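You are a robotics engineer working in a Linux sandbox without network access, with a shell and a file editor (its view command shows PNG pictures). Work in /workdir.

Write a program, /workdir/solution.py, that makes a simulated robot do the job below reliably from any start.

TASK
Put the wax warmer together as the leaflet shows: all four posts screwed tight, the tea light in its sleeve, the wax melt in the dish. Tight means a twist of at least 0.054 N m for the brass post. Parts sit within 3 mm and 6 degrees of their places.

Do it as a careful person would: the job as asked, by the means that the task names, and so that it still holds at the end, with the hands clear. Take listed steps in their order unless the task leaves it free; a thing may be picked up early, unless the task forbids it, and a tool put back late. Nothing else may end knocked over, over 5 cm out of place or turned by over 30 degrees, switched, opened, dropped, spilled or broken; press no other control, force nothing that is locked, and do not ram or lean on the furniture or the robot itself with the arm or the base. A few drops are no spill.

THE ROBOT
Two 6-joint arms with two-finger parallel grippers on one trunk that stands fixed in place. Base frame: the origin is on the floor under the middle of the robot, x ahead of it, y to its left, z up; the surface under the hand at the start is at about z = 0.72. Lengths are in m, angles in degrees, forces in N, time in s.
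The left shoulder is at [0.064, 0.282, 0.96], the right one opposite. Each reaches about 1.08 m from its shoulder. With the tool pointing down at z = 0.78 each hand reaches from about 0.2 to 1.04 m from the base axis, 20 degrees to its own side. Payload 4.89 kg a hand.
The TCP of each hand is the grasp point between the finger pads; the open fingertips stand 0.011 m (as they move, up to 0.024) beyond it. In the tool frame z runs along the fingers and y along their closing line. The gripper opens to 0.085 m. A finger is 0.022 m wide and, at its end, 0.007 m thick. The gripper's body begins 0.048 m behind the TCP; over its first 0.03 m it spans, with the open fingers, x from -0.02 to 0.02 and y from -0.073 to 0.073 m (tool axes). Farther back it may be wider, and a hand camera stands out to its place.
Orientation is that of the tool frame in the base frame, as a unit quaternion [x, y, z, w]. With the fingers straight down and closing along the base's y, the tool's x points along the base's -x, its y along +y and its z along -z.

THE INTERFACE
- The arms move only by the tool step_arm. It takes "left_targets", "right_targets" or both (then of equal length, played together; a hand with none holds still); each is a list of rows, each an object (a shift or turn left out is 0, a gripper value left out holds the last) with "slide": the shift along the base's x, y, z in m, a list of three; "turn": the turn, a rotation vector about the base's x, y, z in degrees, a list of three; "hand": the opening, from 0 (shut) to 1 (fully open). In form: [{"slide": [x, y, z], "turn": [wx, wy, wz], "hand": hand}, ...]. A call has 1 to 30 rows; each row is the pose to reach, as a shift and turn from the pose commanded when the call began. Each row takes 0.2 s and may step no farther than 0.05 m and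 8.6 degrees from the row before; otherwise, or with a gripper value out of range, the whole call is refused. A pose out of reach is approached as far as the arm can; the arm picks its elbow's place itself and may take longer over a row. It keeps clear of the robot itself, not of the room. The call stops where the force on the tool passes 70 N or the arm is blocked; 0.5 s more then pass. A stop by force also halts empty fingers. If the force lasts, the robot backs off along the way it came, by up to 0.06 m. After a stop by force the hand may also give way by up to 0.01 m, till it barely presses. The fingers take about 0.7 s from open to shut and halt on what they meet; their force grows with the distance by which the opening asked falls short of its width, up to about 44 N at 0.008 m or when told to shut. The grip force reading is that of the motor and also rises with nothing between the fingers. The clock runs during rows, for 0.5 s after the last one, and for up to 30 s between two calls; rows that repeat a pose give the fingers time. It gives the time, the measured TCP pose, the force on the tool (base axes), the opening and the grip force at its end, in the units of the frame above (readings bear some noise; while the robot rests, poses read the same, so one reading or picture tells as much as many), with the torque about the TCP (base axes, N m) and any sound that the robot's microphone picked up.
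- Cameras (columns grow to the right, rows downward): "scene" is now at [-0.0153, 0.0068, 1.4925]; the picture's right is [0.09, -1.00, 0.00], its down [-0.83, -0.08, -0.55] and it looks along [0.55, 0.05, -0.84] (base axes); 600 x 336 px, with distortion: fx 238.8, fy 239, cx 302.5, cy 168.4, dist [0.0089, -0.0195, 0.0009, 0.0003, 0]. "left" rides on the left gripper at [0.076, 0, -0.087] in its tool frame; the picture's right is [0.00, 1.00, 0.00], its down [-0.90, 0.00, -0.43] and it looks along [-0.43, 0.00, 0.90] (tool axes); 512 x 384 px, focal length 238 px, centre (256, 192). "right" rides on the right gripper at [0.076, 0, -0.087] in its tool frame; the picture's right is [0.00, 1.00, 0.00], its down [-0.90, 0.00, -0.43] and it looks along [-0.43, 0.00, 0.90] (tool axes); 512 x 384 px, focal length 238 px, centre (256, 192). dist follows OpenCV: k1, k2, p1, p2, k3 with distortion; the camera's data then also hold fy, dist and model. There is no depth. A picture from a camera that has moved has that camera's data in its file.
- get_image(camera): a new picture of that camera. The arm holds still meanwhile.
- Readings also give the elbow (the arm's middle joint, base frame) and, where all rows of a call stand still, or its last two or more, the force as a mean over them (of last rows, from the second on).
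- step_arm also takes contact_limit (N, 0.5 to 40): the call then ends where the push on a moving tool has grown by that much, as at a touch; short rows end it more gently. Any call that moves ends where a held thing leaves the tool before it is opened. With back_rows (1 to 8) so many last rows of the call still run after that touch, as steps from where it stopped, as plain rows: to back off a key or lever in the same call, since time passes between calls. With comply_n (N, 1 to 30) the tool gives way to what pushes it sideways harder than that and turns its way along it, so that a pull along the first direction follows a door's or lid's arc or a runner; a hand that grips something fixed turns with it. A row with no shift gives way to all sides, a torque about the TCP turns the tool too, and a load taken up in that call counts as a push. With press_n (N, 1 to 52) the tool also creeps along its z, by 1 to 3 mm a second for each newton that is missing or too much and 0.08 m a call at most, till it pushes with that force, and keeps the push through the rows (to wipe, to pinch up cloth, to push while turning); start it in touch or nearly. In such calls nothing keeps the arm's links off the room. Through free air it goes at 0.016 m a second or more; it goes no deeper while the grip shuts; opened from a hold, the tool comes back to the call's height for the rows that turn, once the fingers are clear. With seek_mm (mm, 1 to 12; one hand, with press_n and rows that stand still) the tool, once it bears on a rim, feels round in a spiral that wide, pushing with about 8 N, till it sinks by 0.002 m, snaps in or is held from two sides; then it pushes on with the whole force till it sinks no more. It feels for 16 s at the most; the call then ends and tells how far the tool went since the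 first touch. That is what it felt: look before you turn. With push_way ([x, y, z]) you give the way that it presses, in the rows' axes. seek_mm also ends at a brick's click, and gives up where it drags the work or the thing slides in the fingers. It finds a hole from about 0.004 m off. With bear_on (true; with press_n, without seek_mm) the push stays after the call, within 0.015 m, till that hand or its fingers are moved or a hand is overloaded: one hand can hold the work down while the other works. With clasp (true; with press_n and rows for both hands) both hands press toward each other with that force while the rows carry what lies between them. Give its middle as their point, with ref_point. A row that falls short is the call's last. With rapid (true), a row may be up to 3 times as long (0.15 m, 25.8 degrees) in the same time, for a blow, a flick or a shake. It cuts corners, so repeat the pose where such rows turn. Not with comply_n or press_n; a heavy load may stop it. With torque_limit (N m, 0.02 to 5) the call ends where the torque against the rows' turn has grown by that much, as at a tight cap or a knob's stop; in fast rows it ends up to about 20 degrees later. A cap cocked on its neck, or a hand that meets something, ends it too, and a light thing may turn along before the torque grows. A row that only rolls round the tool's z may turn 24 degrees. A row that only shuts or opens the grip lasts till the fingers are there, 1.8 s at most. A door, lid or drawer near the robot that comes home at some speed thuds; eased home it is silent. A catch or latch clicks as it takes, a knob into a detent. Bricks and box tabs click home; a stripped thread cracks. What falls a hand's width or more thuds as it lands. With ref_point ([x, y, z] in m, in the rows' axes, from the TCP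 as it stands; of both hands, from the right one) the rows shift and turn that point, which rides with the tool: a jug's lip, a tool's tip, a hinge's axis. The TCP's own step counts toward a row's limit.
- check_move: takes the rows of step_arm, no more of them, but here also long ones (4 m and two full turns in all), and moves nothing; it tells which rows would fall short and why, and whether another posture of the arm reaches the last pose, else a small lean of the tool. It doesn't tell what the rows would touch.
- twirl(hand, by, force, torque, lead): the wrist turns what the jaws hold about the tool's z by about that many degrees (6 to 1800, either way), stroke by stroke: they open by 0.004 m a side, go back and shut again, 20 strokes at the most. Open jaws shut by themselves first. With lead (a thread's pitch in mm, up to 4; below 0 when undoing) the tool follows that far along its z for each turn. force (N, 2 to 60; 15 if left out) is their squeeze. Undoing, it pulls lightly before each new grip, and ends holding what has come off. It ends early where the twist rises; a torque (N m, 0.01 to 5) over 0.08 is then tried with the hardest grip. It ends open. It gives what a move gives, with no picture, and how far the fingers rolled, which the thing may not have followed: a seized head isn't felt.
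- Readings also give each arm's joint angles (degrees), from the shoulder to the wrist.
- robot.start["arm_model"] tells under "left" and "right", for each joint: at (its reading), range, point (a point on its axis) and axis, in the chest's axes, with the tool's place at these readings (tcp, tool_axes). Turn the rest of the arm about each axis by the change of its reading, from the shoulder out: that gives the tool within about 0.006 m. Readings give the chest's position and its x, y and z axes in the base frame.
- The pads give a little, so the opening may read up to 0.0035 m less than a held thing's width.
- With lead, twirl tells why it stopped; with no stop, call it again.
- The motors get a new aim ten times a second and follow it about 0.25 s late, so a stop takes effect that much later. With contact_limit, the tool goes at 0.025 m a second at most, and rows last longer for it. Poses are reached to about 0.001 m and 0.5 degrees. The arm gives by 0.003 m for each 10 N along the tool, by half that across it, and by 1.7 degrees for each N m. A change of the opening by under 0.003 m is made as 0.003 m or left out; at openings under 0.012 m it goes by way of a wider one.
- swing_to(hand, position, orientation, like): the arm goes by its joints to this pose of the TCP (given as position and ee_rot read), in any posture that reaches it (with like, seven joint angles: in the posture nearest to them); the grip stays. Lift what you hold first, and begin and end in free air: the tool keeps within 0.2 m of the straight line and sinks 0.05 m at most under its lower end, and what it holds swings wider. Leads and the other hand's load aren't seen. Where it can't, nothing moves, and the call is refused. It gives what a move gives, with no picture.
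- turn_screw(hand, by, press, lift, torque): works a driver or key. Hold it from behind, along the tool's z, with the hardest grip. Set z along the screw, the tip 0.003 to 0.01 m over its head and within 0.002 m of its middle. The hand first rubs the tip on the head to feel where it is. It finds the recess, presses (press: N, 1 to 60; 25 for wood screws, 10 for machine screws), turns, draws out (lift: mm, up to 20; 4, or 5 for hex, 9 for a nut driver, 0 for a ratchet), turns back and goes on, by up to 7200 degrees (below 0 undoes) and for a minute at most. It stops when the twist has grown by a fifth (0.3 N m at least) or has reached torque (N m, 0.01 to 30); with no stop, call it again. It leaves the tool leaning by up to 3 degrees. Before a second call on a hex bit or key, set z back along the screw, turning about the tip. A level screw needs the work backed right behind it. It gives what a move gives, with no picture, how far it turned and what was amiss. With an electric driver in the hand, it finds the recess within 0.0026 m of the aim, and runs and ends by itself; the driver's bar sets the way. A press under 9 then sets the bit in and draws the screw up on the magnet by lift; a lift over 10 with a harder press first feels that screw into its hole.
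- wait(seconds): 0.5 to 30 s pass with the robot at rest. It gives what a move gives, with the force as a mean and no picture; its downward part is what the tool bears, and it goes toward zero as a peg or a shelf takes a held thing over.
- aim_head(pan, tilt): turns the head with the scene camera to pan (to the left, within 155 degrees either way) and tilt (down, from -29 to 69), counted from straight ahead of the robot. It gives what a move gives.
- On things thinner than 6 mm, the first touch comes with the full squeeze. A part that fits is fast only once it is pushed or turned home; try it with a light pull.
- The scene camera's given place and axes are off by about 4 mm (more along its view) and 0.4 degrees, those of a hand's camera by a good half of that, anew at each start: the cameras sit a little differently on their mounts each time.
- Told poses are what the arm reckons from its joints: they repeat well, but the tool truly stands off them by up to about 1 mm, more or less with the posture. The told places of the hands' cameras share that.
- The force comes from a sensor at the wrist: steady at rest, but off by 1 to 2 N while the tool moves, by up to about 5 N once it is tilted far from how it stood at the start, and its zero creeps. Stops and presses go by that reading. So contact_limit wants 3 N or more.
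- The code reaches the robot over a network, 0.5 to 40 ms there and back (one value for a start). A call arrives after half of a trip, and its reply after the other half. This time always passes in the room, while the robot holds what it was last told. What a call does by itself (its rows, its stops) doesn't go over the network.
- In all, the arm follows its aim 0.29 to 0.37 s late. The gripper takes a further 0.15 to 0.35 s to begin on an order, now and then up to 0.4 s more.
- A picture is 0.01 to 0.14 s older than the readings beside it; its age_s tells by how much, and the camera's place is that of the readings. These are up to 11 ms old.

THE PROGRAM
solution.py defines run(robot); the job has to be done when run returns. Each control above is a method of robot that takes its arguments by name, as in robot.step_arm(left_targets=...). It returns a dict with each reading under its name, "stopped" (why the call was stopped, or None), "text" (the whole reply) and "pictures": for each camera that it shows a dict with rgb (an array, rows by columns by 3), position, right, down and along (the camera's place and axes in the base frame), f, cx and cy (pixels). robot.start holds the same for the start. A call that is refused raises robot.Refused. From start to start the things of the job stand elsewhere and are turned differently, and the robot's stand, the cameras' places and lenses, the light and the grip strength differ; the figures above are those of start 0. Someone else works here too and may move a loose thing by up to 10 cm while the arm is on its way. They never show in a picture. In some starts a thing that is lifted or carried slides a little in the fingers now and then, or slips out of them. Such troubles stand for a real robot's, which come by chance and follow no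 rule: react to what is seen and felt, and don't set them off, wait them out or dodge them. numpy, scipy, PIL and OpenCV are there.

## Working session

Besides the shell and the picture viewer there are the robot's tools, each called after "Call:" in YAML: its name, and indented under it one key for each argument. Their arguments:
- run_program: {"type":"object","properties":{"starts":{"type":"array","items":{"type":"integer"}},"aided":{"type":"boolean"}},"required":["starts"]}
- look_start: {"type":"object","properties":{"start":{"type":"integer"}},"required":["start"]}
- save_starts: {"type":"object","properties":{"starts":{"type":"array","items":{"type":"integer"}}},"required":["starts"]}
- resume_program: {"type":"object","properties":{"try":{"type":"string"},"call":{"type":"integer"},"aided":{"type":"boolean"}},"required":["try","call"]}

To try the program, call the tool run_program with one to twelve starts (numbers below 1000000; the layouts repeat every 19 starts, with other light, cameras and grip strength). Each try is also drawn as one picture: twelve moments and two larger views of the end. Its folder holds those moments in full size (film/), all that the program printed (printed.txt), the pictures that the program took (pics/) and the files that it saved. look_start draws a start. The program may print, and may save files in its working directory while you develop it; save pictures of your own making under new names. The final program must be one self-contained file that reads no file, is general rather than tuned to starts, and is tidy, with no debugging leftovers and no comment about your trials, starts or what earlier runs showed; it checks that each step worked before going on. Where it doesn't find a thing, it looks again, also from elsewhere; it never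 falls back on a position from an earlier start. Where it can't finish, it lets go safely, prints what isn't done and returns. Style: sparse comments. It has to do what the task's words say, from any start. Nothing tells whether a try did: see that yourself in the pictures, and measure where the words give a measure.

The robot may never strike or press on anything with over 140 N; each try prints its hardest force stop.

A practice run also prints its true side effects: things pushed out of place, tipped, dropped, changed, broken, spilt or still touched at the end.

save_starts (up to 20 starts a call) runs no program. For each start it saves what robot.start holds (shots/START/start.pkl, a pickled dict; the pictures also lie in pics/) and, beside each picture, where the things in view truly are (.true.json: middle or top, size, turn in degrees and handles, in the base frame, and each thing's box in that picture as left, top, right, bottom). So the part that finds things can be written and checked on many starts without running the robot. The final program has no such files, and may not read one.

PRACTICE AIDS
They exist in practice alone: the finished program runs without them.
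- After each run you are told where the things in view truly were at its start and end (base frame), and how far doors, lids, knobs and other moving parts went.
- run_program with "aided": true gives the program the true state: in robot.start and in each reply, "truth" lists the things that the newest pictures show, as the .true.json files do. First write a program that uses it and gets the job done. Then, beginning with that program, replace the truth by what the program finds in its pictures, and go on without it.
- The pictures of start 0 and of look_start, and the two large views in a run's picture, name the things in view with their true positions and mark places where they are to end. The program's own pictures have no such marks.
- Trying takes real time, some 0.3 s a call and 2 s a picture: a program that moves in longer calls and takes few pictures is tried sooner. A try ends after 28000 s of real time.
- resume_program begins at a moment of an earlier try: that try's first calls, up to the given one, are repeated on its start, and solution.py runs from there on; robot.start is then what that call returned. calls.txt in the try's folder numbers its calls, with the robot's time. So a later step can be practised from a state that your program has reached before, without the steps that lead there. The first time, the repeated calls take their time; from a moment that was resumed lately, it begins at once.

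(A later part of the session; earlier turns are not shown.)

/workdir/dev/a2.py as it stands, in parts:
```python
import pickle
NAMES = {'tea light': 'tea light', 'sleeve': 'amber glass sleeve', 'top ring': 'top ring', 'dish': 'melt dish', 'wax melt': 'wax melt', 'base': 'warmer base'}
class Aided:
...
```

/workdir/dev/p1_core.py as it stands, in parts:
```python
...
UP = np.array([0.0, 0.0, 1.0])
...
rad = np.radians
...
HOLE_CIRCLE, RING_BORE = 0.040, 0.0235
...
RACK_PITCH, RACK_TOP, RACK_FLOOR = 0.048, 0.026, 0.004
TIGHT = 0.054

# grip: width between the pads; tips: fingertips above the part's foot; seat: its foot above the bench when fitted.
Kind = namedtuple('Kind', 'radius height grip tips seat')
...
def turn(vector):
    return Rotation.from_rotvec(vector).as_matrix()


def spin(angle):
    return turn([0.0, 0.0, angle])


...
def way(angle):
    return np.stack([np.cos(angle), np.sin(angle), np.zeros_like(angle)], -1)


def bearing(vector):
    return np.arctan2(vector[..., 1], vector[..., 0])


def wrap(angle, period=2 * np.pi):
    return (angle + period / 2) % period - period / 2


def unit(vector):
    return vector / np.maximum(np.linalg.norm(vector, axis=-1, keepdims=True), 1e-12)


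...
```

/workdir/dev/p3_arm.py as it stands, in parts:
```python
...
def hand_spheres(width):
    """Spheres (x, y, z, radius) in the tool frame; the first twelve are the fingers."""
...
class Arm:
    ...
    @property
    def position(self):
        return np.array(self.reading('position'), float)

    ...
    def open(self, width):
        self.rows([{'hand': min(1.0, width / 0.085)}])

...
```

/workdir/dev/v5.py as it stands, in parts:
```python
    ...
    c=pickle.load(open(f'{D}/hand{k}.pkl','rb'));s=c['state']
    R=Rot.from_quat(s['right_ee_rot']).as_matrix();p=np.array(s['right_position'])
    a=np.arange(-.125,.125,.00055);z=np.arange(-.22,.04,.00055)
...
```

View /tmp/a.png

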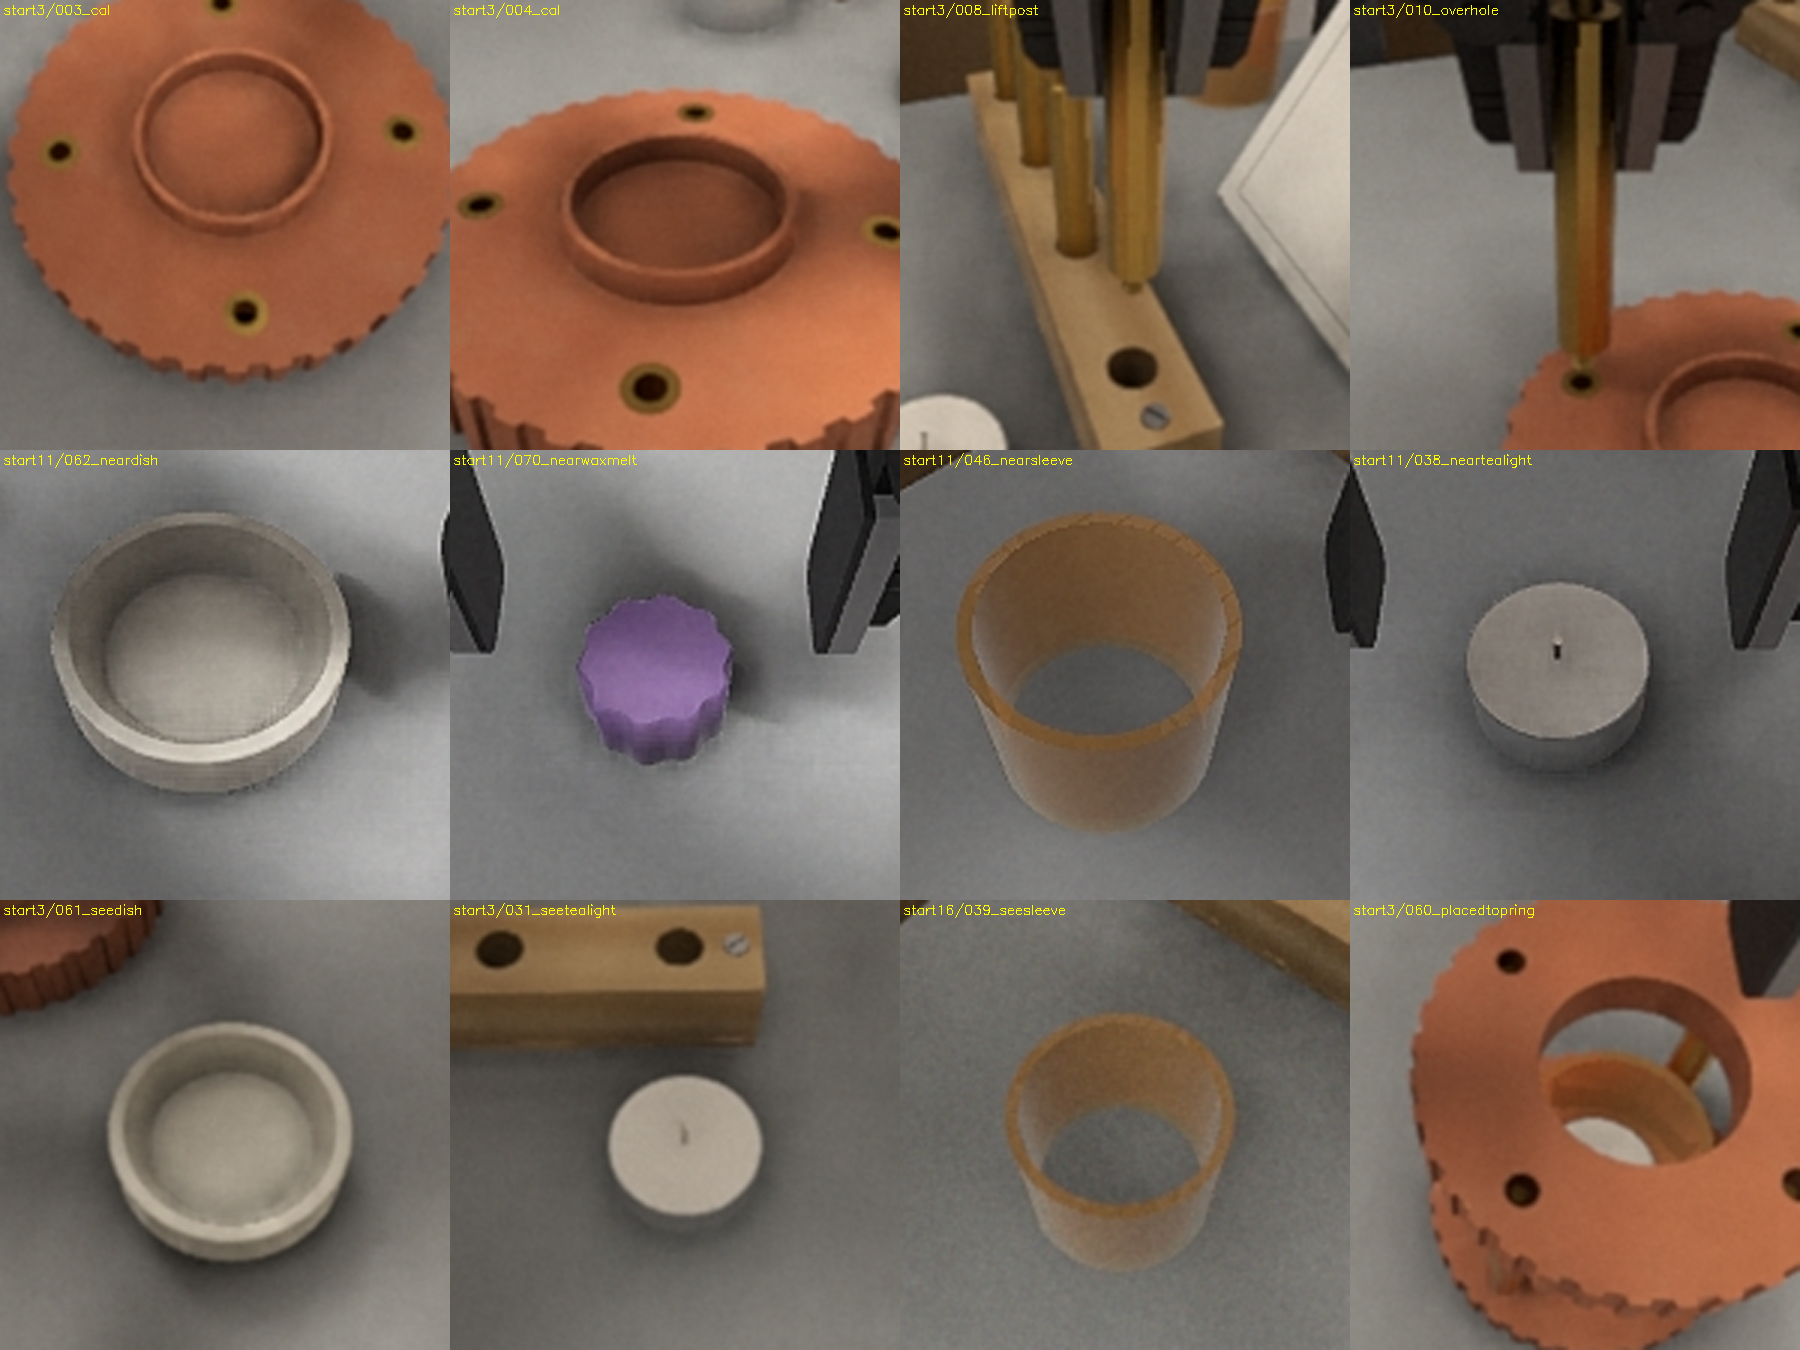

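```bash
cd /workdir; cat > dev/p2_see.py <<'E'


# ---------------------------------------------------------------- seeing

@dataclass
class Thing:
    """Cylinders (x, y, radius, bottom, top; flat ones are mere circles) at a pose."""
    shape: list
    position: np.ndarray
    axes: np.ndarray
    support: float = 0.0

    @property
    def yaw(self):
        return float(bearing(self.axes[:, 0]))

    def at(self, local):
        return self.position + np.asarray(local, float) @ self.axes.T

    def moved(self, change):
        return Thing(self.shape, self.position + change[:3], spin(change[3]) @ self.axes)


class View:
    def __init__(self, picture, mount=np.zeros(6), blockers=np.zeros((0, 4))):
        self.told = np.array(picture['position'], float), Rotation.from_matrix(
            np.array([picture[key] for key in ('right', 'down', 'along')], float).T).as_matrix()
        self.focal = np.array([picture['f'], picture.get('fy', picture['f'])], float)
        self.centre = np.array([picture['cx'], picture['cy']], float) - 0.5
        self.dist = np.array(picture.get('dist', np.zeros(5)), float)
        self.blockers = blockers
        self.remount(mount)
        self.rgb = cv2.GaussianBlur(np.asarray(picture['rgb'], np.float32)[..., :3], (0, 0), 0.6) + 6
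        opponent = self.rgb @ np.array([[0.33, 1.2, 0.6], [0.34, -1.2, 0.6], [0.33, 0, -1.2]], np.float32)
        level = cv2.GaussianBlur(opponent[..., 0], (0, 0), 5)[..., None] + 15
        self.slopes = [cv2.Scharr(opponent, -1, *order, scale=1 / 32) / level for order in ((1, 0), (0, 1))]
        grain = ((self.slopes[0] + 1j * self.slopes[1]) ** 2).sum(-1)
        grain /= np.abs(grain) + EDGE ** 2
        self.grain = np.dstack([grain.real, grain.imag]).astype(np.float32)

    def remount(self, mount):
        position, axes = self.told
        self.position, self.axes = position + axes @ mount[:3], axes @ turn(mount[3:6])

    def project(self, points):
        local = (points - self.position) @ self.axes
        flat = local[..., :2] / np.maximum(local[..., 2:], 1e-3)
        k1, k2, p1, p2, k3 = self.dist
        x, y, r2 = flat[..., 0], flat[..., 1], np.minimum((flat ** 2).sum(-1), 2.5)
        bent = flat * (1 + r2 * (k1 + r2 * (k2 + r2 * k3)))[..., None]
        bent += np.stack([2 * p1 * x * y + p2 * (r2 + 2 * x * x), p1 * (r2 + 2 * y * y) + 2 * p2 * x * y], -1)
        return np.clip(bent * self.focal + self.centre, -1e4, 1e4)

    @staticmethod
    def read(image, pixels):
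        grid = np.atleast_2d(pixels.astype(np.float32).T).T if pixels.ndim > 2 else pixels.astype(np.float32)[None]
        values = cv2.remap(image, np.ascontiguousarray(grid), None, cv2.INTER_LINEAR, borderValue=0)
        return values if pixels.ndim > 2 else values[0]

    def sees(self, points):
        """Which points lie in the picture and not behind the hand or its load."""
        pixels, rays = self.project(points), points - self.position
        inside = ((pixels > 3) & (pixels < np.array(self.rgb.shape[1::-1]) - 4)).all(-1)
        centres = self.blockers[:, :3] - self.position
        depth = unit(rays) @ centres.T
        hidden = ((centres ** 2).sum(1) - depth ** 2 < self.blockers[:, 3] ** 2) & (depth > 0)
        return inside & ~(hidden & (depth < np.linalg.norm(rays, axis=-1)[..., None])).any(-1)

    def outline(self, thing, cover=()):
        """The thing's visible edges: points, their pixels and their normals in the picture."""
        eye = (self.position - thing.position) @ thing.axes
        step = 2.2 * np.linalg.norm(eye) / self.focal[0]
        points, tangents = [], []
        for x, y, radius, bottom, top in thing.shape:
            angles = np.linspace(0, 2 * np.pi, max(12, int(np.sqrt(radius * 0.012) * 2 * np.pi / step)), endpoint=False)
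            for z in {bottom, top}:
                points.append(radius * way(angles) + [x, y, z])
                tangents.append(way(angles + np.pi / 2))
            heights = np.arange(bottom + step, top - step / 2, 1.5 * step)
            toward = eye - [x, y, 0]
            half = np.arccos(min(1.0, radius / max(np.hypot(*toward[:2]), 1e-6)))
            for side in (-half, half):
                points.append(radius * way(bearing(toward) + side) + [x, y, 0] + heights[:, None] * UP)
                tangents.append(np.tile(UP, (len(heights), 1)))
        points, tangents = thing.at(np.vstack(points)), np.vstack(tangents) @ thing.axes.T
        keep = self.sees(points)
        for other in (thing, *cover):
            keep &= ~self.behind(other, points)
        points, tangents = points[keep], tangents[keep]
        pixels = self.project(points)
        along = unit(self.project(points + 1e-4 * tangents) - pixels)
        return points, pixels, along[:, ::-1] * [1, -1]

    def behind(self, thing, points):
        local = (points - thing.position) @ thing.axes
        rays = (self.position - thing.position) @ thing.axes - local
        rays[:, 2] += 1e-9
        hidden = np.zeros(len(points), bool)
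        for x, y, radius, bottom, top in thing.shape:
            if top > bottom:
                ends = np.sort((np.array([bottom + 1e-4, top - 1e-4]) - local[:, 2:]) / rays[:, 2:], axis=1)
                first, last, out = np.maximum(ends[:, 0], 0), np.minimum(ends[:, 1], 1), local[:, :2] - [x, y]
                nearest = np.clip(-(out * rays[:, :2]).sum(1) / ((rays[:, :2] ** 2).sum(1) + 1e-12), first, last)
                hidden |= (first < last) & (np.hypot(*(out + nearest[:, None] * rays[:, :2]).T) < 0.985 * radius)
        return hidden

    def edges(self, pixels, normals, reach):
        """For each sample: how far along its normal the picture's edge lies, and how clear that is."""
        offsets = np.arange(-reach - 0.5, reach + 0.6, 0.5)
        grid = pixels[:, None] + offsets[:, None] * normals[:, None]
        slope = sum(self.read(self.slopes[k], grid) * normals[:, None, k:k + 1] for k in (0, 1))
        profile = np.linalg.norm(slope, axis=-1)
        before, peak, after = profile[:, :-2], profile[:, 1:-1], profile[:, 2:]
        clear = np.where((peak >= before) & (peak > after), peak ** 2 / (peak ** 2 + EDGE ** 2), 0)
        best = np.arange(len(pixels)), np.argmax(clear * np.exp(-(offsets[1:-1] / reach) ** 2), axis=1)
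        shift = 0.25 * (after - before)[best] / np.maximum((2 * peak - before - after)[best], 1e-6)
        return offsets[1:-1][best[1]] + np.clip(shift, -0.25, 0.25), clear[best]

    def scan(self, thing, reach, turns=(0.0,), cover=()):
        """The level shift and turn at which the thing's edges match best."""
        step = 1.2 * np.linalg.norm(self.position - thing.position) / self.focal[0]
        ticks = np.arange(-int(reach / step), int(reach / step) + 1) * step
        shifts = np.stack(np.meshgrid(ticks, ticks, 0.0), -1).reshape(-1, 3)
        best, found = -1.0, thing
        for angle in turns:
            points, _, normals = self.outline(thing.moved([0, 0, 0, angle]), cover)
            if len(points) < 12:
                continue
            double = np.c_[normals[:, 0] ** 2 - normals[:, 1] ** 2, 2 * normals[:, 0] * normals[:, 1]]
            scores = (self.read(self.grain, self.project(points + shifts[:, None])) * double).sum(-1).mean(1)
            if scores.max() > best:
                best, found = scores.max(), thing.moved([*shifts[scores.argmax()], angle])
        return found

    def fit(self, thing, slack=(0.01, 0.01, 0.001, 0.2), cover=()):
        """Draws the thing onto the picture's edges; slack is how far each of x, y, z and yaw is in doubt."""
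        change, nudges, fitted = np.zeros(4), np.diag([1e-4, 1e-4, 1e-4, 2e-3]), thing.moved(np.zeros(4))
        for reach, soft in ((2.5, 1.5), (2.0, 1.0), (1.5, 0.6), (1.5, 0.5), (1.5, 0.5)):
            points, pixels, normals = self.outline(fitted, cover)
            if len(points) < 12:
                return fitted
            misses, clear = self.edges(pixels, normals, reach)
            local = (points - fitted.position) @ fitted.axes
            slopes = np.stack([((self.project(fitted.moved(nudge).at(local)) - pixels) * normals).sum(1) / nudge.max()
                               for nudge in nudges], 1)
            weights, prior = clear / (1 + (misses / soft) ** 2), 1 / np.square(slack)
            change += np.linalg.solve((slopes.T * weights) @ slopes + np.diag(prior),
                                      (slopes.T * weights) @ misses - prior * change)
            fitted = thing.moved(change)
        fitted.support = float(np.mean(clear * (np.abs(misses) < 0.8)))
        return fitted
E
python3 - <<'E'
s=open('/workdir/dev/p1_core.py').read()
s=s.replace("TIGHT = 0.054\n","TIGHT = 0.054\nEDGE = 0.025\n")
open('/workdir/dev/p1_core.py','w').write(s)
E
cat > dev/lib.py <<'E'
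import sys,glob,os,pickle
D='/workdir/dev/'
for f in ('p1_core.py','p2_see.py','p3_arm.py'): exec(compile(open(D+f).read(),f,'exec'))
np.set_printoptions(precision=2,suppress=True,linewidth=200)
def load(f):
    q=pickle.load(open(f,'rb')); q['rgb']=cv2.imdecode(q['rgb'],1); return q
def blockers(q):
    st=q['state']; A=Rotation.from_quat(st['right_ee_rot']).as_matrix(); S=hand_spheres(st['right_gripper_width'])
    S=S[S[:,2]>-0.09]
    return np.c_[st['right_position']+S[:,:3]@A.T,S[:,3]*1.3]
def view(f,mount=np.zeros(6)):
    q=load(f); v=View(q,mount,blockers(q) if 'scene' not in f else np.zeros((0,4))); v.q=q; return v
def tr(v,n): 
    return [t for t in v.q['truth'] if t['name']==n]
def draw(v,things,cover=(),s=3,h=80,txt=''):
    im=cv2.resize(v.q['rgb'][...,::-1],None,fx=s,fy=s,interpolation=cv2.INTER_CUBIC).copy()
    for t in things:
        P,px,n=v.outline(t,cover)
        for p in px: cv2.circle(im,tuple(int(x) for x in ((p+.5)*s-.5)*16),12,(0,255,0),-1,cv2.LINE_AA,4)
    c=v.project(things[0].at([0,0,0.02]))*s
    im=cv2.getRectSubPix(im,(2*h*s,2*h*s),(float(np.clip(c[0],0,im.shape[1])),float(np.clip(c[1],0,im.shape[0]))))[::-1,::-1].copy()
    cv2.putText(im,txt,(3,14),0,0.45,(0,255,255),1); return im
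def sheet(ims,cols,out='/tmp/a.png'):
    ims=list(ims)
    while len(ims)%cols: ims.append(ims[0]*0)
    cv2.imwrite(out,np.vstack([np.hstack(ims[i:i+cols]) for i in range(0,len(ims),cols)]))
E
cat > /tmp/t1.py <<'E'
exec(open('/workdir/dev/lib.py').read())
# calibrate mount + base pose + dims, per run
Hs=HOLE_CIRCLE*way(np.arange(4)*np.pi/2)
def shape(): return [(0,0,0.052,0,0.02),(0,0,0.0225,0.02,0.026),(0,0,0.0205,0.026,0.026)]+[(*h[:2],r,0.02,0.02) for h in Hs for r in (0.0025,0.005)]
ims=[]
for R in ('010_start0','012_start3','012_start11','012_start16'):
    vs=[view(f) for f in sorted(glob.glob(f'runs/{R}/*cal.pkl'))]
    b=tr(vs[0],'warmer base')[0]
    T=Thing(shape(),np.r_[b['centre'][:2],0.72],spin(rad(b['yaw']+45)))
    for v in vs:
        t=v.fit(v.scan(T,0.008,rad([-2,0,2])),(0.01,0.01,0.005,0.2))
        print(R,(t.position-T.position)*1000,'%.2f %.2f'%(np.degrees(wrap(t.yaw-T.yaw)),t.support))
        ims.append(draw(v,[t],txt=R,h=75))
sheet(ims[4:12]+ims[-4:],4)
E
python3 /tmp/t1.py
```

```text
010_start0 [2.12 0.52 1.31] 0.24 0.61
010_start0 [2.02 0.5  1.49] 0.14 0.65
010_start0 [2.61 1.07 1.43] 0.19 0.77
010_start0 [1.07 0.97 1.29] 0.14 0.66
010_start0 [2.54 1.69 1.49] 0.19 0.73
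010_start0 [1.87 0.04 0.95] 0.18 0.61
010_start0 [2.34 1.01 1.19] 0.14 0.77
012_start3 [-0.93 -0.37 -1.28] 0.09 0.62
012_start3 [ 2.79 -0.61 -1.6 ] 0.09 0.55
012_start3 [ 1.51 -2.23 -0.73] 0.25 0.66
012_start3 [ 3.05  1.6  -1.  ] 0.13 0.71
012_start11 [ 2.93  0.79 -2.52] 0.21 0.77
012_start11 [-2.22  7.06 -0.55] 0.27 0.62
012_start11 [-3.95  4.87 -3.89] 0.20 0.81
012_start11 [-7.47 -0.26 -2.41] 0.25 0.78
012_start16 [ 3.12 -0.08 -0.86] 0.12 0.64
012_start16 [1.85 4.1  0.45] 0.10 0.61
012_start16 [ 0.95  4.05 -2.2 ] 0.09 0.69
012_start16 [-2.47  2.19 -0.88] 0.00 0.74
```

View /tmp/a.png

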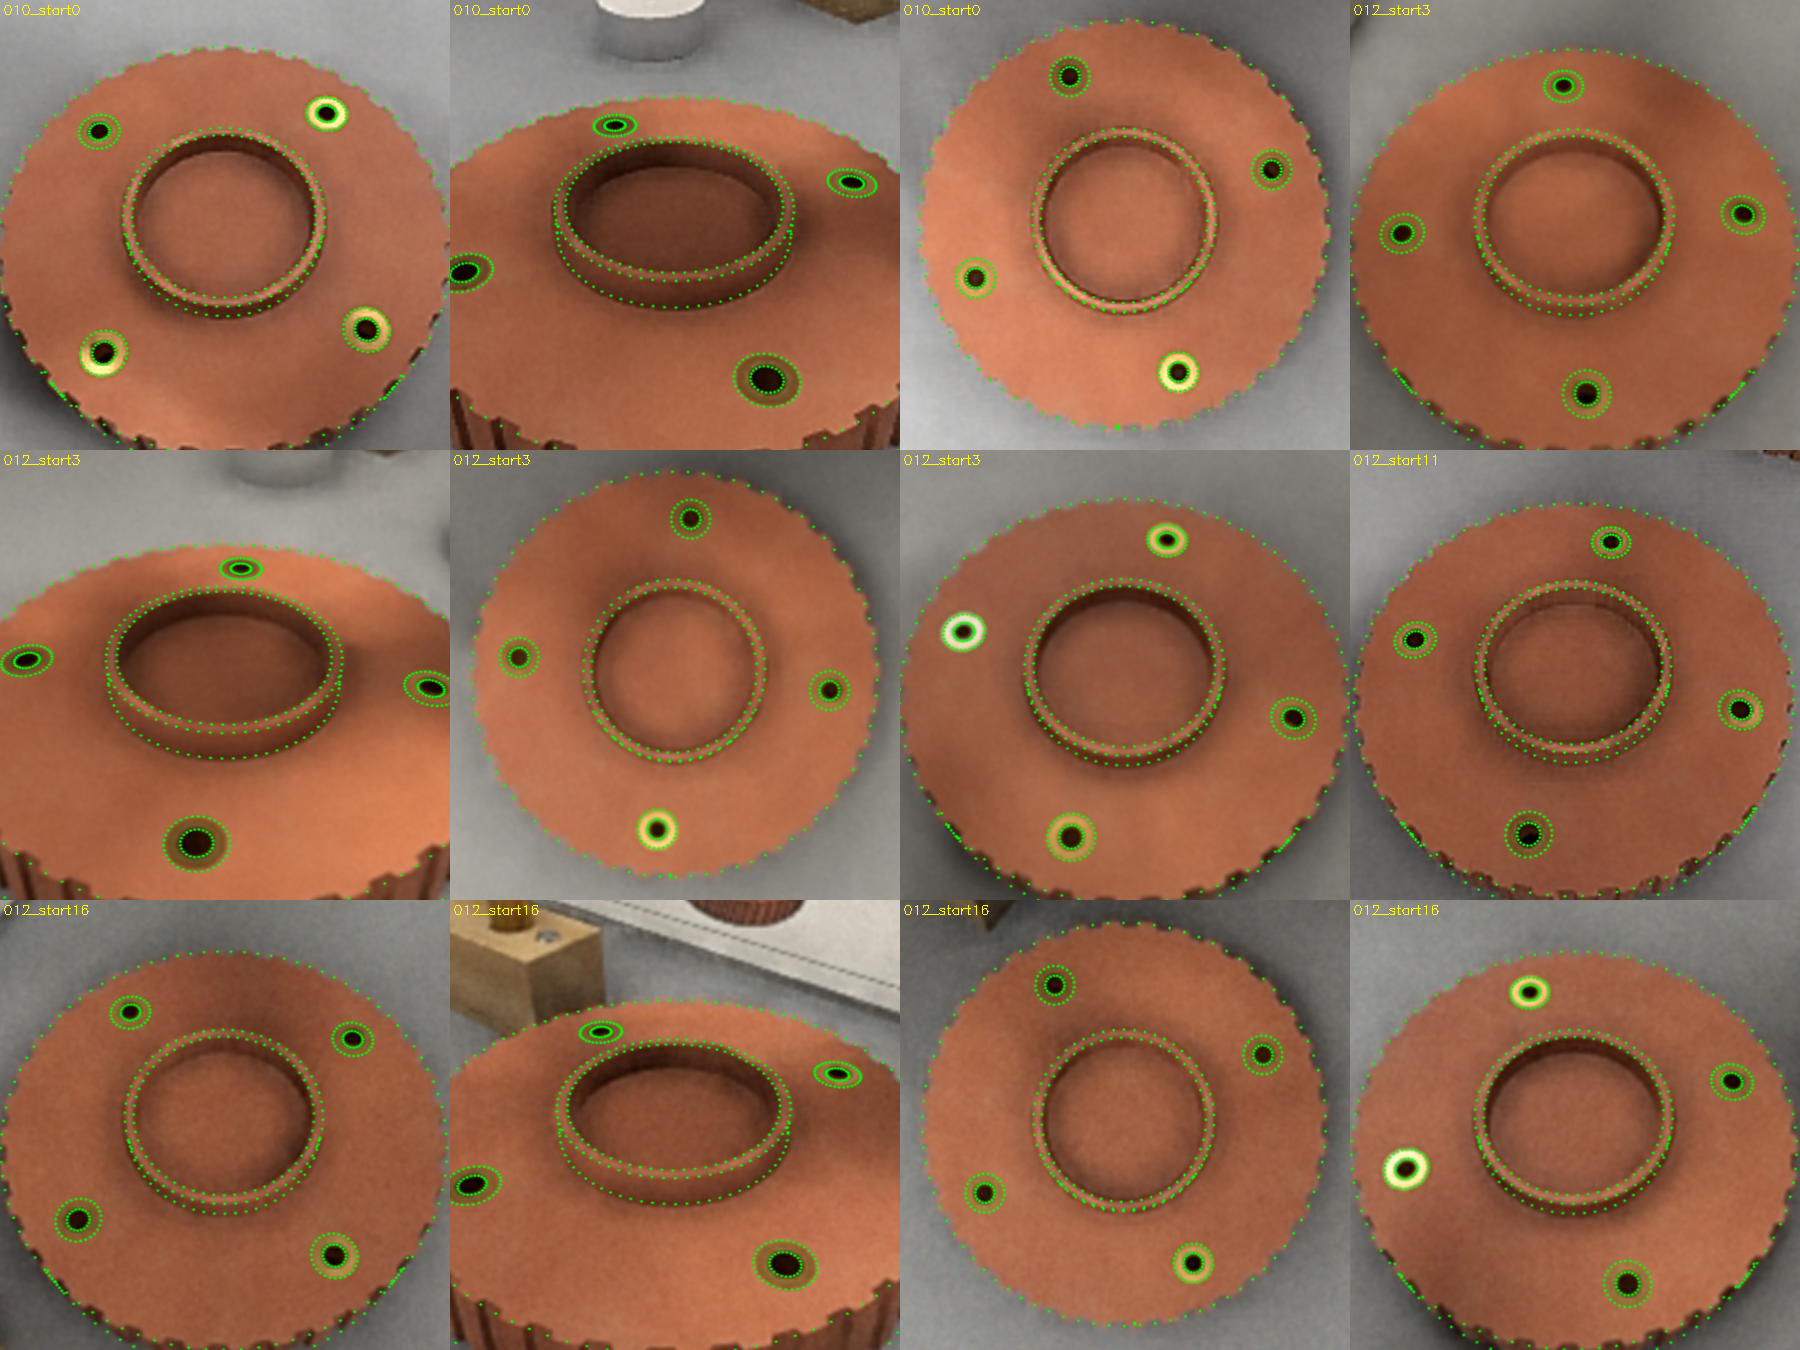

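```bash
cd /workdir; cat >> dev/p2_see.py <<'E'


def calibrate(sightings):
    """The hand camera's offset on its mount, from fits of one resting thing; also the thing's place and the misfit."""
    def misfit(unknown):
        errors = list(unknown[:6] / ([0.003] * 3 + [rad(0.3)] * 3))
        for view, thing in sightings:
            position, axes = view.told
            true_axes = axes @ turn(unknown[3:6])
            place = position + axes @ unknown[:3] + true_axes @ view.axes.T @ (thing.position - view.position)
            yaw = bearing(true_axes @ view.axes.T @ thing.axes[:, 0])
            errors += [*(place - unknown[6:9]) / 0.0004, wrap(yaw - unknown[9], np.pi / 2) / rad(0.15)]
        return errors

    first = sightings[0][1]
    result = least_squares(misfit, np.r_[np.zeros(6), first.position, first.yaw], x_scale=0.001)
    return result.x[:6], Thing(first.shape, result.x[6:9], spin(result.x[9])), np.abs(result.fun).max()
E
cat >> dev/lib.py <<'E'
Hs=HOLE_CIRCLE*way(np.arange(4)*np.pi/2)
def base_shape(): return [(0,0,0.052,0,0.02),(0,0,0.0225,0.02,0.026),(0,0,0.0205,0.026,0.026)]+[(*h[:2],r,0.02,0.02) for h in Hs for r in (0.0025,0.005)]
def mount_of(R,show=False):
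    vs=[view(f) for f in sorted(glob.glob(f'runs/{R}/*cal.pkl'))]
    b=tr(vs[0],'warmer base')[0]
    T=Thing(base_shape(),np.r_[b['centre'][:2],0.72],spin(rad(b['yaw']+45)))
    S=[(v,v.fit(v.scan(T,0.01,rad([-2,0,2])),(0.01,0.01,0.005,0.2))) for v in vs]
    m,B,e=calibrate(S)
    if show:
        print(R,m[:3]*1000,np.degrees(m[3:]),(B.position-T.position)*1000,e)
        for v in vs:
            v.remount(m); t=v.fit(B,(0.01,0.01,0.005,0.2)); print('    ',(t.position-B.position)*1000)
    return m
RUNS=('010_start0','012_start3','012_start11','012_start16')
E
cat > /tmp/t2.py <<'E'
exec(open('/workdir/dev/lib.py').read())
M={R:mount_of(R,True) for R in RUNS}
pickle.dump(M,open('/tmp/M.pkl','wb'))
SH={'tea light':('tea light','tealight',[(0,0,0.019,0,0.016)]),
'sleeve':('amber glass sleeve','sleeve',[(0,0,0.027,0,0.046),(0,0,0.024,0.046,0.046)]),
'ring':('top ring','topring',[(0,0,0.052,0,0.015),(0,0,0.0235,0.015,0.015)]+[(*h[:2],0.0036,0.015,0.015) for h in Hs]),
'dish':('melt dish','dish',[(0,0,0.029,0.008,0.024),(0,0,0.0255,0.024,0.024)]),
'melt':('wax melt','waxmelt',[(0,0,0.0153,0,0.02)])}
ims=[]
for n,(tn,tag,sh) in SH.items():
    miss=[]
    for R in RUNS[1:]:
        for f in sorted(glob.glob(f'runs/{R}/*see{tag}.pkl')+glob.glob(f'runs/{R}/*near{tag}.pkl')):
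            v=view(f,M[R]); b=tr(v,tn)[0]; T=Thing(sh,np.r_[b['centre'][:2],0.72],spin(rad(b['yaw']+45)))
            s=v.scan(T,0.02); t=v.fit(s); t2=v.fit(s,(0.01,0.01,0.005,0.2))
            print(f[9:-4].ljust(28),(t.position-T.position)*1000,(t2.position-T.position)*1000,'%.2f %.2f'%(np.degrees(wrap(t.yaw-T.yaw)),t.support))
            if R==RUNS[1] and len(ims)<12: ims.append(draw(v,[t],txt=f[9:],h=75))
            P,px,nn=v.outline(t); m,c=v.edges(px,nn,2.); L=(P-t.position)@t.axes
            for k,(x,y,r,z0,z1) in enumerate(sh):
                for z in {z0,z1}:
                    sel=(abs(np.hypot(L[:,0]-x,L[:,1]-y)-r)<1e-5)&(abs(L[:,2]-z)<1e-5)&(c>0.3)
                    o=unit((L-[x,y,z]))@t.axes.T; J=((v.project(P+o*1e-3)-px)*nn).sum(1)
                    if sel.sum()>5: miss.append((min(k,2),z,np.median((m/J)[sel])))
    for key in sorted({m[:2] for m in miss}): print('   radius miss',n,key,np.array([m[2] for m in miss if m[:2]==key]).mean().round(2))
sheet(ims,4)
E
python3 /tmp/t2.py
```

```text
010_start0 [ 0.54 -0.14  1.28] [-0.03 -0.04  0.03] [2.02 1.12 0.18] 0.7299844384345278
     [0.05 0.03 0.05]
     [-0.07  0.01  0.21]
     [-0.02 -0.13  0.15]
     [-0.33 -0.09 -0.01]
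     [ 0.26 -0.02  0.18]
     [-0.05 -0.14  0.16]
     [-0.01  0.1  -0.23]
012_start3 [ 1.53  1.67 -1.48] [0.   0.14 0.01] [1.18 0.34 0.8 ] 0.6195150451543396
     [-0.05 -0.17 -0.04]
     [ 0.08  0.16 -0.27]
     [-0.03 -0.03 -0.02]
     [0.06 0.08 0.15]
012_start11 [-3.57 -1.78 -4.23] [ 0.03 -0.07 -0.05] [-2.37  1.09  0.42] 1.4098574804800073
     [ 0.19  0.02 -0.03]
     [-0.02  0.08 -0.1 ]
     [-0.01 -0.16 -0.2 ]
     [-0.19  0.08  0.06]
012_start16 [-1.2  -2.04 -1.87] [-0.   -0.09  0.1 ] [ 0.5   1.49 -0.15] 0.6787243173791708
     [0.08 0.04 0.09]
     [ 0.04 -0.25  0.07]
     [-0.18  0.1  -0.23]
     [-0.05  0.05  0.06]
start3/031_seetealight       [1.75 0.41 0.87] [1.32 0.44 1.76] -0.34 0.80
start3/032_neartealight      [1.17 0.47 1.37] [0.94 0.49 1.79] -0.41 0.73
start11/031_seetealight      [-0.8   2.04 -0.17] [-0.76  2.08 -0.22] 0.04 0.76
start11/032_neartealight     [-0.76  1.96  0.22] [-0.83  1.88  0.28] -0.05 0.69
start11/037_seetealight      [-2.04  1.42 -0.93] [-1.99  1.82 -1.77] 0.33 0.79
start11/038_neartealight     [-1.72  1.65 -1.17] [-1.71  1.83 -1.49] 0.31 0.84
start16/031_seetealight      [ 0.29  2.19 -0.48] [ 0.41  2.3  -0.83] 0.18 0.75
start16/032_neartealight     [ 0.32  1.94 -0.14] [ 0.34  1.96 -0.18] 0.05 0.73
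   radius miss tea light (0, 0) -0.13
   radius miss tea light (0, 0.016) 0.01
start3/039_seesleeve         [0.82 0.2  0.94] [0.78 0.12 1.06] -0.18 0.80
start3/040_nearsleeve        [0.73 0.05 1.13] [0.71 0.01 1.17] -0.09 0.75
start3/045_seesleeve         [1.14 0.3  1.49] [1.03 0.21 1.85] -0.44 0.90
start3/046_nearsleeve        [1.07 0.68 1.79] [1.01 0.63 1.94] -0.33 0.91
start11/045_seesleeve        [-2.63  1.13  0.78] [-2.67  1.08  0.94] -0.29 0.91
start11/046_nearsleeve       [-2.9   1.15  1.18] [-2.93  1.11  1.25] -0.40 0.93
start16/039_seesleeve        [-0.09  1.07  0.39] [-0.12  1.05  0.46] -0.11 0.89
start16/040_nearsleeve       [-0.08  1.06  0.44] [-0.1   1.04  0.49] -0.11 0.88
   radius miss sleeve (0, 0) 0.02
   radius miss sleeve (0, 0.046) 0.11
   radius miss sleeve (1, 0.046) 0.0
start3/053_seetopring        [1.47 0.22 0.36] [1.45 0.22 0.41] 0.56 0.82
start3/054_neartopring       [1.12 0.51 1.15] [1.09 0.51 1.22] 0.55 0.76
start11/053_seetopring       [-1.51  0.52  0.06] [-1.51  0.52  0.06] -0.07 0.83
start11/054_neartopring      [-1.49  0.18  0.42] [-1.49  0.18  0.43] -0.09 0.80
start16/047_seetopring       [ 0.55  1.75 -0.58] [ 0.58  1.76 -0.64] 0.05 0.81
start16/048_neartopring      [0.23 1.87 0.04] [0.23 1.87 0.04] -0.01 0.83
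   radius miss ring (0, 0) -0.18
   radius miss ring (0, 0.015) -0.13
   radius miss ring (1, 0.015) -0.03
   radius miss ring (2, 0.015) -0.15
start3/061_seedish           [ 0.92 -0.08  0.9 ] [ 0.96 -0.11  1.03] -0.29 0.95
start3/062_neardish          [ 0.92 -0.25  0.84] [ 0.94 -0.27  0.9 ] -0.19 0.92
start11/061_seedish          [-1.85  1.19 -0.02] [-1.85  1.19 -0.03] -0.01 0.90
start11/062_neardish         [-2.04  1.09  0.33] [-2.05  1.08  0.36] -0.17 0.89
start16/055_seedish          [ 0.95  1.42 -0.34] [ 0.98  1.43 -0.41] 0.08 0.90
start16/056_neardish         [ 0.73  1.67 -0.1 ] [ 0.73  1.68 -0.11] -0.06 0.87
   radius miss dish (0, 0.008) -0.08
   radius miss dish (0, 0.024) -0.02
   radius miss dish (1, 0.024) 0.05
start3/069_seewaxmelt        [0.98 0.26 0.12] [0.84 0.21 0.47] -0.06 0.72
start3/070_nearwaxmelt       [0.77 0.64 0.17] [0.67 0.6  0.38] -0.06 0.44
start11/069_seewaxmelt       [-2.22  0.94 -0.01] [-2.11  1.   -0.28] -0.01 0.75
start11/070_nearwaxmelt      [-1.66  0.52 -0.22] [-1.5   0.6  -0.55] 0.05 0.63
   radius miss melt (0, 0) -0.08
   radius miss melt (0, 0.02) -0.01
```

```bash
cd /workdir; cat > /tmp/t3.py <<'E'
exec(open('/workdir/dev/lib.py').read())
for R in RUNS[1:3]:
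    for f in sorted(glob.glob(f'runs/{R}/*.pkl'))[3:70:5]:
        q=load(f); st=q['state']; A=Rotation.from_quat(st['right_ee_rot']).as_matrix()
        C=np.array([q[k] for k in('right','down','along')]).T
        print(f[9:].ljust(32),A.T@(q['position']-st['right_position'])*1000,Rotation.from_matrix(A.T@C).as_rotvec(degrees=True),q['f'],q.get('dist'))
E
python3 /tmp/t3.py; grep -h "inhand" runs/012_start11/printed.txt | head -20
```

```text
start3/003_cal.pkl               [ 74.94   2.04 -87.8 ] [-19.92 -20.11  88.4 ] 237.6 None
start3/008_liftpost.pkl          [ 74.23  -1.59 -87.09] [-19.96 -19.93  88.39] 237.6 None
start3/013_rack.pkl              [ 74.39  -1.5  -87.22] [-19.96 -19.82  88.42] 237.6 None
start3/018_tight.pkl             [ 74.31  -1.32 -88.1 ] [-19.91 -19.79  88.33] 237.6 None
start3/023_beforetwirl.pkl       [ 77.39   0.1  -88.2 ] [-20.11 -20.03  88.47] 237.6 None
start3/028_overhole.pkl          [ 73.56  -0.97 -87.15] [-19.88 -19.87  88.36] 237.6 None
start3/033_griptealight.pkl      [ 73.57   0.62 -88.15] [-19.84 -19.89  88.32] 237.6 None
start3/038_placedtealight.pkl    [ 75.13  -1.87 -88.  ] [-19.89 -19.84  88.3 ] 237.6 None
start3/043_stagesleeve.pkl       [ 74.23  -1.55 -87.4 ] [-19.98 -19.84  88.4 ] 237.6 None
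start3/048_liftsleeve.pkl        [ 74.01  -0.91 -87.9 ] [-19.92 -19.93  88.33] 237.6 None
start3/053_seetopring.pkl        [ 73.85  -0.52 -87.8 ] [-19.9  -19.95  88.26] 237.6 None
start3/058_overtopring.pkl       [ 75.22  -1.42 -87.68] [-19.84 -19.88  88.42] 237.6 None
start3/063_gripdish.pkl          [ 76.85  -1.6  -87.86] [-20.02 -19.91  88.28] 237.6 None
start3/068_placeddish.pkl        [ 74.84  -2.06 -88.09] [-19.99 -19.9   88.28] 237.6 None
start11/003_cal.pkl              [ 77.31  -0.9  -88.16] [-20.05 -19.97  88.42] 237.6 None
start11/008_liftpost.pkl         [ 74.99   2.23 -88.04] [-19.97 -19.96  88.4 ] 237.6 None
start11/013_rack.pkl             [ 75.14   2.05 -88.12] [-20.07 -19.94  88.34] 237.6 None
start11/018_tight.pkl            [ 76.29   2.22 -88.03] [-19.96 -19.96  88.3 ] 237.6 None
start11/023_beforetwirl.pkl      [ 74.13  -1.57 -87.7 ] [-19.98 -19.91  88.37] 237.6 None
start11/028_overhole.pkl         [ 76.03   1.77 -88.31] [-20.08 -19.95  88.42] 237.6 None
start11/033_griptealight.pkl     [ 76.08   1.86 -88.38] [-20.03 -20.07  88.42] 237.6 None
start11/038_neartealight.pkl     [ 75.58   1.85 -88.09] [-20.09 -19.98  88.31] 237.6 None
start11/043_downtealight.pkl     [ 76.14   2.15 -87.81] [-20.03 -20.04  88.41] 237.6 None
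start11/048_liftsleeve.pkl       [ 76.57   2.13 -87.94] [-20.12 -20.08  88.41] 237.6 None
start11/053_seetopring.pkl       [ 75.14   1.89 -87.81] [-19.97 -20.07  88.31] 237.6 None
start11/058_overtopring.pkl      [ 75.87   2.04 -88.22] [-19.99 -20.02  88.33] 237.6 None
start11/063_gripdish.pkl         [ 76.63   1.71 -88.4 ] [-19.93 -20.03  88.39] 237.6 None
start11/068_placeddish.pkl       [ 75.75   2.07 -88.  ] [-20.03 -20.01  88.33] 237.6 None
    inhand lift post [10.   0.2 29.1] tilt 0 w 0.0119 25.8 30.4
    inhand carry post [ 9.9 -0.1 28.7] tilt 1 w 0.0119 25.7 32.9
    inhand over hole [ 9.7 -0.  29.2] tilt 0 w 0.0119 26.4 38.3
    inhand lift post [10.7 -0.3 30.1] tilt 0 w 0.0119 25.7 117.6
    inhand carry post [10.8 -0.1 29.9] tilt 1 w 0.0119 25.7 119.9
    inhand over hole [11.3 -0.1 29.6] tilt 0 w 0.0119 25.6 125.2
    inhand lift post [10.3 -0.6 30.3] tilt 1 w 0.0119 25.9 209.3
    inhand carry post [10.3 -0.2 30.4] tilt 0 w 0.0119 25.7 212.0
    inhand over hole [10.4 -0.2 30.2] tilt 0 w 0.0119 25.7 213.7
    inhand lift post [ 9.9 -0.1 29.2] tilt 0 w 0.0119 25.6 296.7
    inhand carry post [10.1 -0.3 29.4] tilt 0 w 0.0119 25.9 301.8
    inhand over hole [ 9.7 -0.4 29.3] tilt 0 w 0.0119 25.8 307.2
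    inhand grip tea light [ 3.2 -0.8 20. ] tilt 0 w 0.0382 25.7 388.1
    inhand lift tea light [ 2.5 -0.2 20.5] tilt 1 w 0.0382 25.5 390.1
    inhand stage tea light [ 2.9 -0.3 20.1] tilt 1 w 0.0382 25.8 394.2
    inhand grip tea light [-1.   0.1 21.6] tilt 0 w 0.0374 25.9 408.9
    inhand lift tea light [ 0.  -0.  27.2] tilt 0 w 0.0374 25.8 411.0
    inhand carry tea light [-0.3  0.6 26.5] tilt 0 w 0.0374 25.5 414.3
    inhand over tea light [-1.   0.1 26.8] tilt 0 w 0.0374 25.5 424.1
    inhand down tea light [-0.  -0.1 27.1] tilt 0 w 0.0374 25.8 426.1
```

```bash
cd /workdir; cat > /tmp/t3.py <<'E'
exec(open('/workdir/dev/lib.py').read())
for R in RUNS:
    D_=[]
    for f in sorted(glob.glob(f'runs/{R}/*.pkl')):
        if 'scene' in f: continue
        q=pickle.load(open(f,'rb')); st=q['state']; A=Rotation.from_quat(st['right_ee_rot']).as_matrix()
        C=Rotation.from_matrix(np.array([q[k] for k in('right','down','along')]).T).as_matrix(); D_.append((A,C,np.array(st['right_position']),q['position']))
    M0=D_[0][0].T@D_[0][1]
    r=least_squares(lambda x:np.concatenate([Rotation.from_matrix(C.T@turn(x[:3])@A@M0@turn(x[3:])).as_rotvec() for A,C,p,c in D_]),np.zeros(6))
    r2=least_squares(lambda x:np.concatenate([p+A@x[3:]+x[:3]-c for A,C,p,c in D_]),np.zeros(6))
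    print(R,'W',np.degrees(r.x[:3]),'rms',np.degrees(r.fun.std()),'| pos',r2.x*1000,r2.fun.std()*1000, st['right_ee_rot'])
    print(M0.round(4).tolist())
E
python3 /tmp/t3.py
```

```text
010_start0 W [ 0.02  0.01 -0.07] rms 0.046135163613658096 | pos [  1.73   1.33   1.08  75.76   0.01 -87.  ] 0.17838828648629343 [-0.34, 0.941, -0.002, 0.0]
[[-0.0006, -0.9023, -0.4312], [1.0, -0.0004, -0.0005], [0.0003, -0.4312, 0.9023]]
012_start3 W [-0.09  0.07  0.04] rms 0.04631455546709647 | pos [  1.88   0.49   0.94  75.75  -0.   -87.03] 0.17678479418395773 [-0.673, 0.74, -0.001, -0.002]
[[0.0004, -0.9034, -0.4289], [1.0, 0.0014, -0.0019], [0.0023, -0.4289, 0.9034]]
012_start11 W [ 0.01 -0.02  0.07] rms 0.04335123173167277 | pos [ -1.93   0.61   1.03  75.74   0.04 -87.02] 0.17109797070651267 [-0.573, 0.82, -0.002, -0.001]
[[0.0001, -0.9022, -0.4312], [1.0, 0.0003, -0.0005], [0.0006, -0.4312, 0.9022]]
012_start16 W [-0.02  0.   -0.09] rms 0.04560602151758485 | pos [  0.62   1.58   0.81  75.69   0.05 -87.  ] 0.16158315002981768 [-0.174, 0.985, -0.001, -0.003]
[[-0.002, -0.9022, -0.4314], [1.0, -0.0017, -0.0012], [0.0004, -0.4314, 0.9022]]
```

```bash
cd /workdir; python3 - <<'E'
s=open('dev/p2_see.py').read()
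old=s[s.index("class View:"):s.index("        self.focal =")]
new='''def camera_pose(picture):
    axes = np.array([picture[key] for key in ('right', 'down', 'along')], float).T
    return np.array(picture['position'], float), Rotation.from_matrix(axes).as_matrix()


class View:
    def __init__(self, picture, pose=None, blockers=np.zeros((0, 4))):
        self.position, self.axes = pose or camera_pose(picture)
'''
s=s.replace(old,new).replace("        self.remount(mount)\n","")
s=s.replace(s[s.index("    def remount("):s.index("    def project(")],"")
s=s.replace("""            position, axes = view.told
            true_axes = axes @ turn(unknown[3:6])
            place = position + axes @ unknown[:3] + true_axes @ view.axes.T @ (thing.position - view.position)
            yaw = bearing(true_axes @ view.axes.T @ thing.axes[:, 0])
""","""            twist = view.axes @ turn(unknown[3:6]) @ view.axes.T
            place = view.position + view.axes @ unknown[:3] + twist @ (thing.position - view.position)
            yaw = bearing(twist @ thing.axes[:, 0])
""")
open('dev/p2_see.py','w').write(s)
s=open('dev/lib.py').read()
s=s.replace("""    q=load(f); v=View(q,mount,blockers(q) if 'scene' not in f else np.zeros((0,4))); v.q=q; return v""",
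"""    q=load(f)
    if 'scene' in f: v=View(q)
    else:
        st=q['state']; A=Rotation.from_quat(st['right_ee_rot']).as_matrix(); C=A@M0
        v=View(q,(st['right_position']+A@[0.076,0,-0.087]+C@mount[:3],C@turn(mount[3:])),blockers(q))
    v.q=q; v.f=f; return v
M0=Rotation.from_matrix([[0,-0.9023,-0.4312],[1,0,0],[0,-0.4312,0.9023]]).as_matrix()""")
s=s.replace("v.remount(m); t=","v=view(v.f,m); t=")
open('dev/lib.py','w').write(s)
E
python3 /tmp/t2.py | grep -v "radius miss"
```

```text
010_start0 [ 0.45 -0.48  1.59] [-0.13 -0.05 -0.11] [ 0.33 -0.31 -1.07] 0.7827014551303746
     [-0.15  0.17 -0.24]
     [-0.02 -0.08 -0.01]
     [ 0.16 -0.18 -0.15]
     [-0.12 -0.07  0.28]
     [0.15 0.11 0.16]
     [-0.24 -0.09  0.36]
     [ 0.02 -0.01 -0.15]
012_start3 [ 1.48  1.11 -0.68] [-0.11  0.18  0.05] [-0.59 -0.04 -0.76] 0.5882615389560558
     [-0.1  -0.09 -0.03]
     [ 0.02  0.1  -0.08]
     [-0.02 -0.08 -0.14]
     [0.2  0.03 0.18]
012_start11 [-3.43 -1.53 -4.08] [ 0.05 -0.08 -0.06] [-0.54  0.4  -0.59] 1.3616285626710973
     [ 0.08  0.01 -0.21]
     [ 0.08  0.24 -0.13]
     [ 0.12 -0.08 -0.2 ]
     [-0.26 -0.05  0.  ]
012_start16 [-1.68 -2.08 -1.62] [ 0.    0.05 -0.  ] [-0.11 -0.06 -0.97] 0.694510704341937
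     [0.07 0.02 0.02]
     [0.02 0.01 0.02]
     [ 0.01 -0.09 -0.17]
     [-0.06  0.07 -0.03]
start3/031_seetealight       [-0.64  0.06  0.08] [-0.66  0.06  0.12] -0.05 0.75
start3/032_neartealight      [-0.64  0.16  0.28] [-0.69  0.17  0.36] -0.10 0.71
start11/031_seetealight      [ 0.82  1.36 -1.05] [ 1.08  1.59 -1.34] 0.24 0.76
start11/032_neartealight     [ 0.25  0.76 -0.25] [ 0.28  0.79 -0.28] -0.00 0.72
start11/037_seetealight      [-0.04  0.56 -1.45] [ 0.04  1.2  -2.84] 0.53 0.76
start11/038_neartealight     [ 0.14  0.96 -2.01] [ 0.17  1.3  -2.63] 0.54 0.83
start16/031_seetealight      [-0.39  0.05 -0.91] [-0.18  0.24 -1.58] 0.34 0.76
start16/032_neartealight     [-0.45  0.29 -1.01] [-0.34  0.41 -1.27] 0.30 0.72
start3/039_seesleeve         [-0.74 -0.08 -0.36] [-0.72 -0.05 -0.4 ] -0.07 0.77
start3/040_nearsleeve        [-0.89  0.06 -0.32] [-0.89  0.07 -0.34] -0.23 0.73
start3/045_seesleeve         [-0.55  0.29  0.12] [-0.56  0.29  0.14] -0.03 0.90
start3/046_nearsleeve        [-0.96  0.19  0.37] [-0.97  0.18  0.4 ] -0.06 0.91
start11/045_seesleeve        [-0.76  0.57 -0.2 ] [-0.75  0.59 -0.23] 0.03 0.89
start11/046_nearsleeve       [-0.9   0.49 -0.08] [-0.9   0.5  -0.08] -0.10 0.92
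start16/039_seesleeve        [-0.71 -0.29 -0.4 ] [-0.69 -0.27 -0.47] 0.13 0.89
start16/040_nearsleeve       [-0.99 -0.64 -0.49] [-0.97 -0.62 -0.54] 0.12 0.89
start3/053_seetopring        [-0.49  0.24 -0.89] [-0.44  0.23 -1.  ] 0.37 0.83
start3/054_neartopring       [-0.86  0.03 -0.53] [-0.85  0.03 -0.56] 0.36 0.76
start11/053_seetopring       [ 0.14 -0.02 -0.75] [ 0.15  0.02 -0.84] -0.12 0.83
start11/054_neartopring      [ 0.14 -0.3  -0.45] [ 0.15 -0.29 -0.47] -0.16 0.81
start16/047_seetopring       [-0.14  0.11 -1.44] [-0.07  0.15 -1.61] 0.20 0.79
start16/048_neartopring      [-0.56  0.12 -1.12] [-0.53  0.13 -1.18] 0.16 0.83
start3/061_seedish           [-0.51 -0.34 -0.58] [-0.53 -0.32 -0.66] 0.22 0.95
start3/062_neardish          [-0.72 -0.31 -0.57] [-0.74 -0.3  -0.61] 0.17 0.92
start11/061_seedish          [ 0.15  0.82 -0.7 ] [ 0.19  0.85 -0.83] 0.23 0.90
start11/062_neardish         [-0.13  0.73 -0.79] [-0.11  0.75 -0.87] 0.12 0.88
start16/055_seedish          [ 0.2  -0.24 -1.12] [ 0.29 -0.2  -1.35] 0.35 0.90
start16/056_neardish         [-0.31 -0.11 -1.09] [-0.26 -0.1  -1.18] 0.20 0.87
start3/069_seewaxmelt        [-1.11 -0.2  -0.23] [-0.81 -0.07 -0.99] 0.06 0.73
start3/070_nearwaxmelt       [-1.47 -0.07 -0.28] [-1.2   0.04 -0.79] 0.04 0.44
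start11/069_seewaxmelt       [-0.64  0.2  -0.19] [-0.33  0.42 -1.08] 0.06 0.72
start11/070_nearwaxmelt      [-0.58 -0.2  -0.5 ] [-0.07  0.05 -1.48] 0.11 0.63
```

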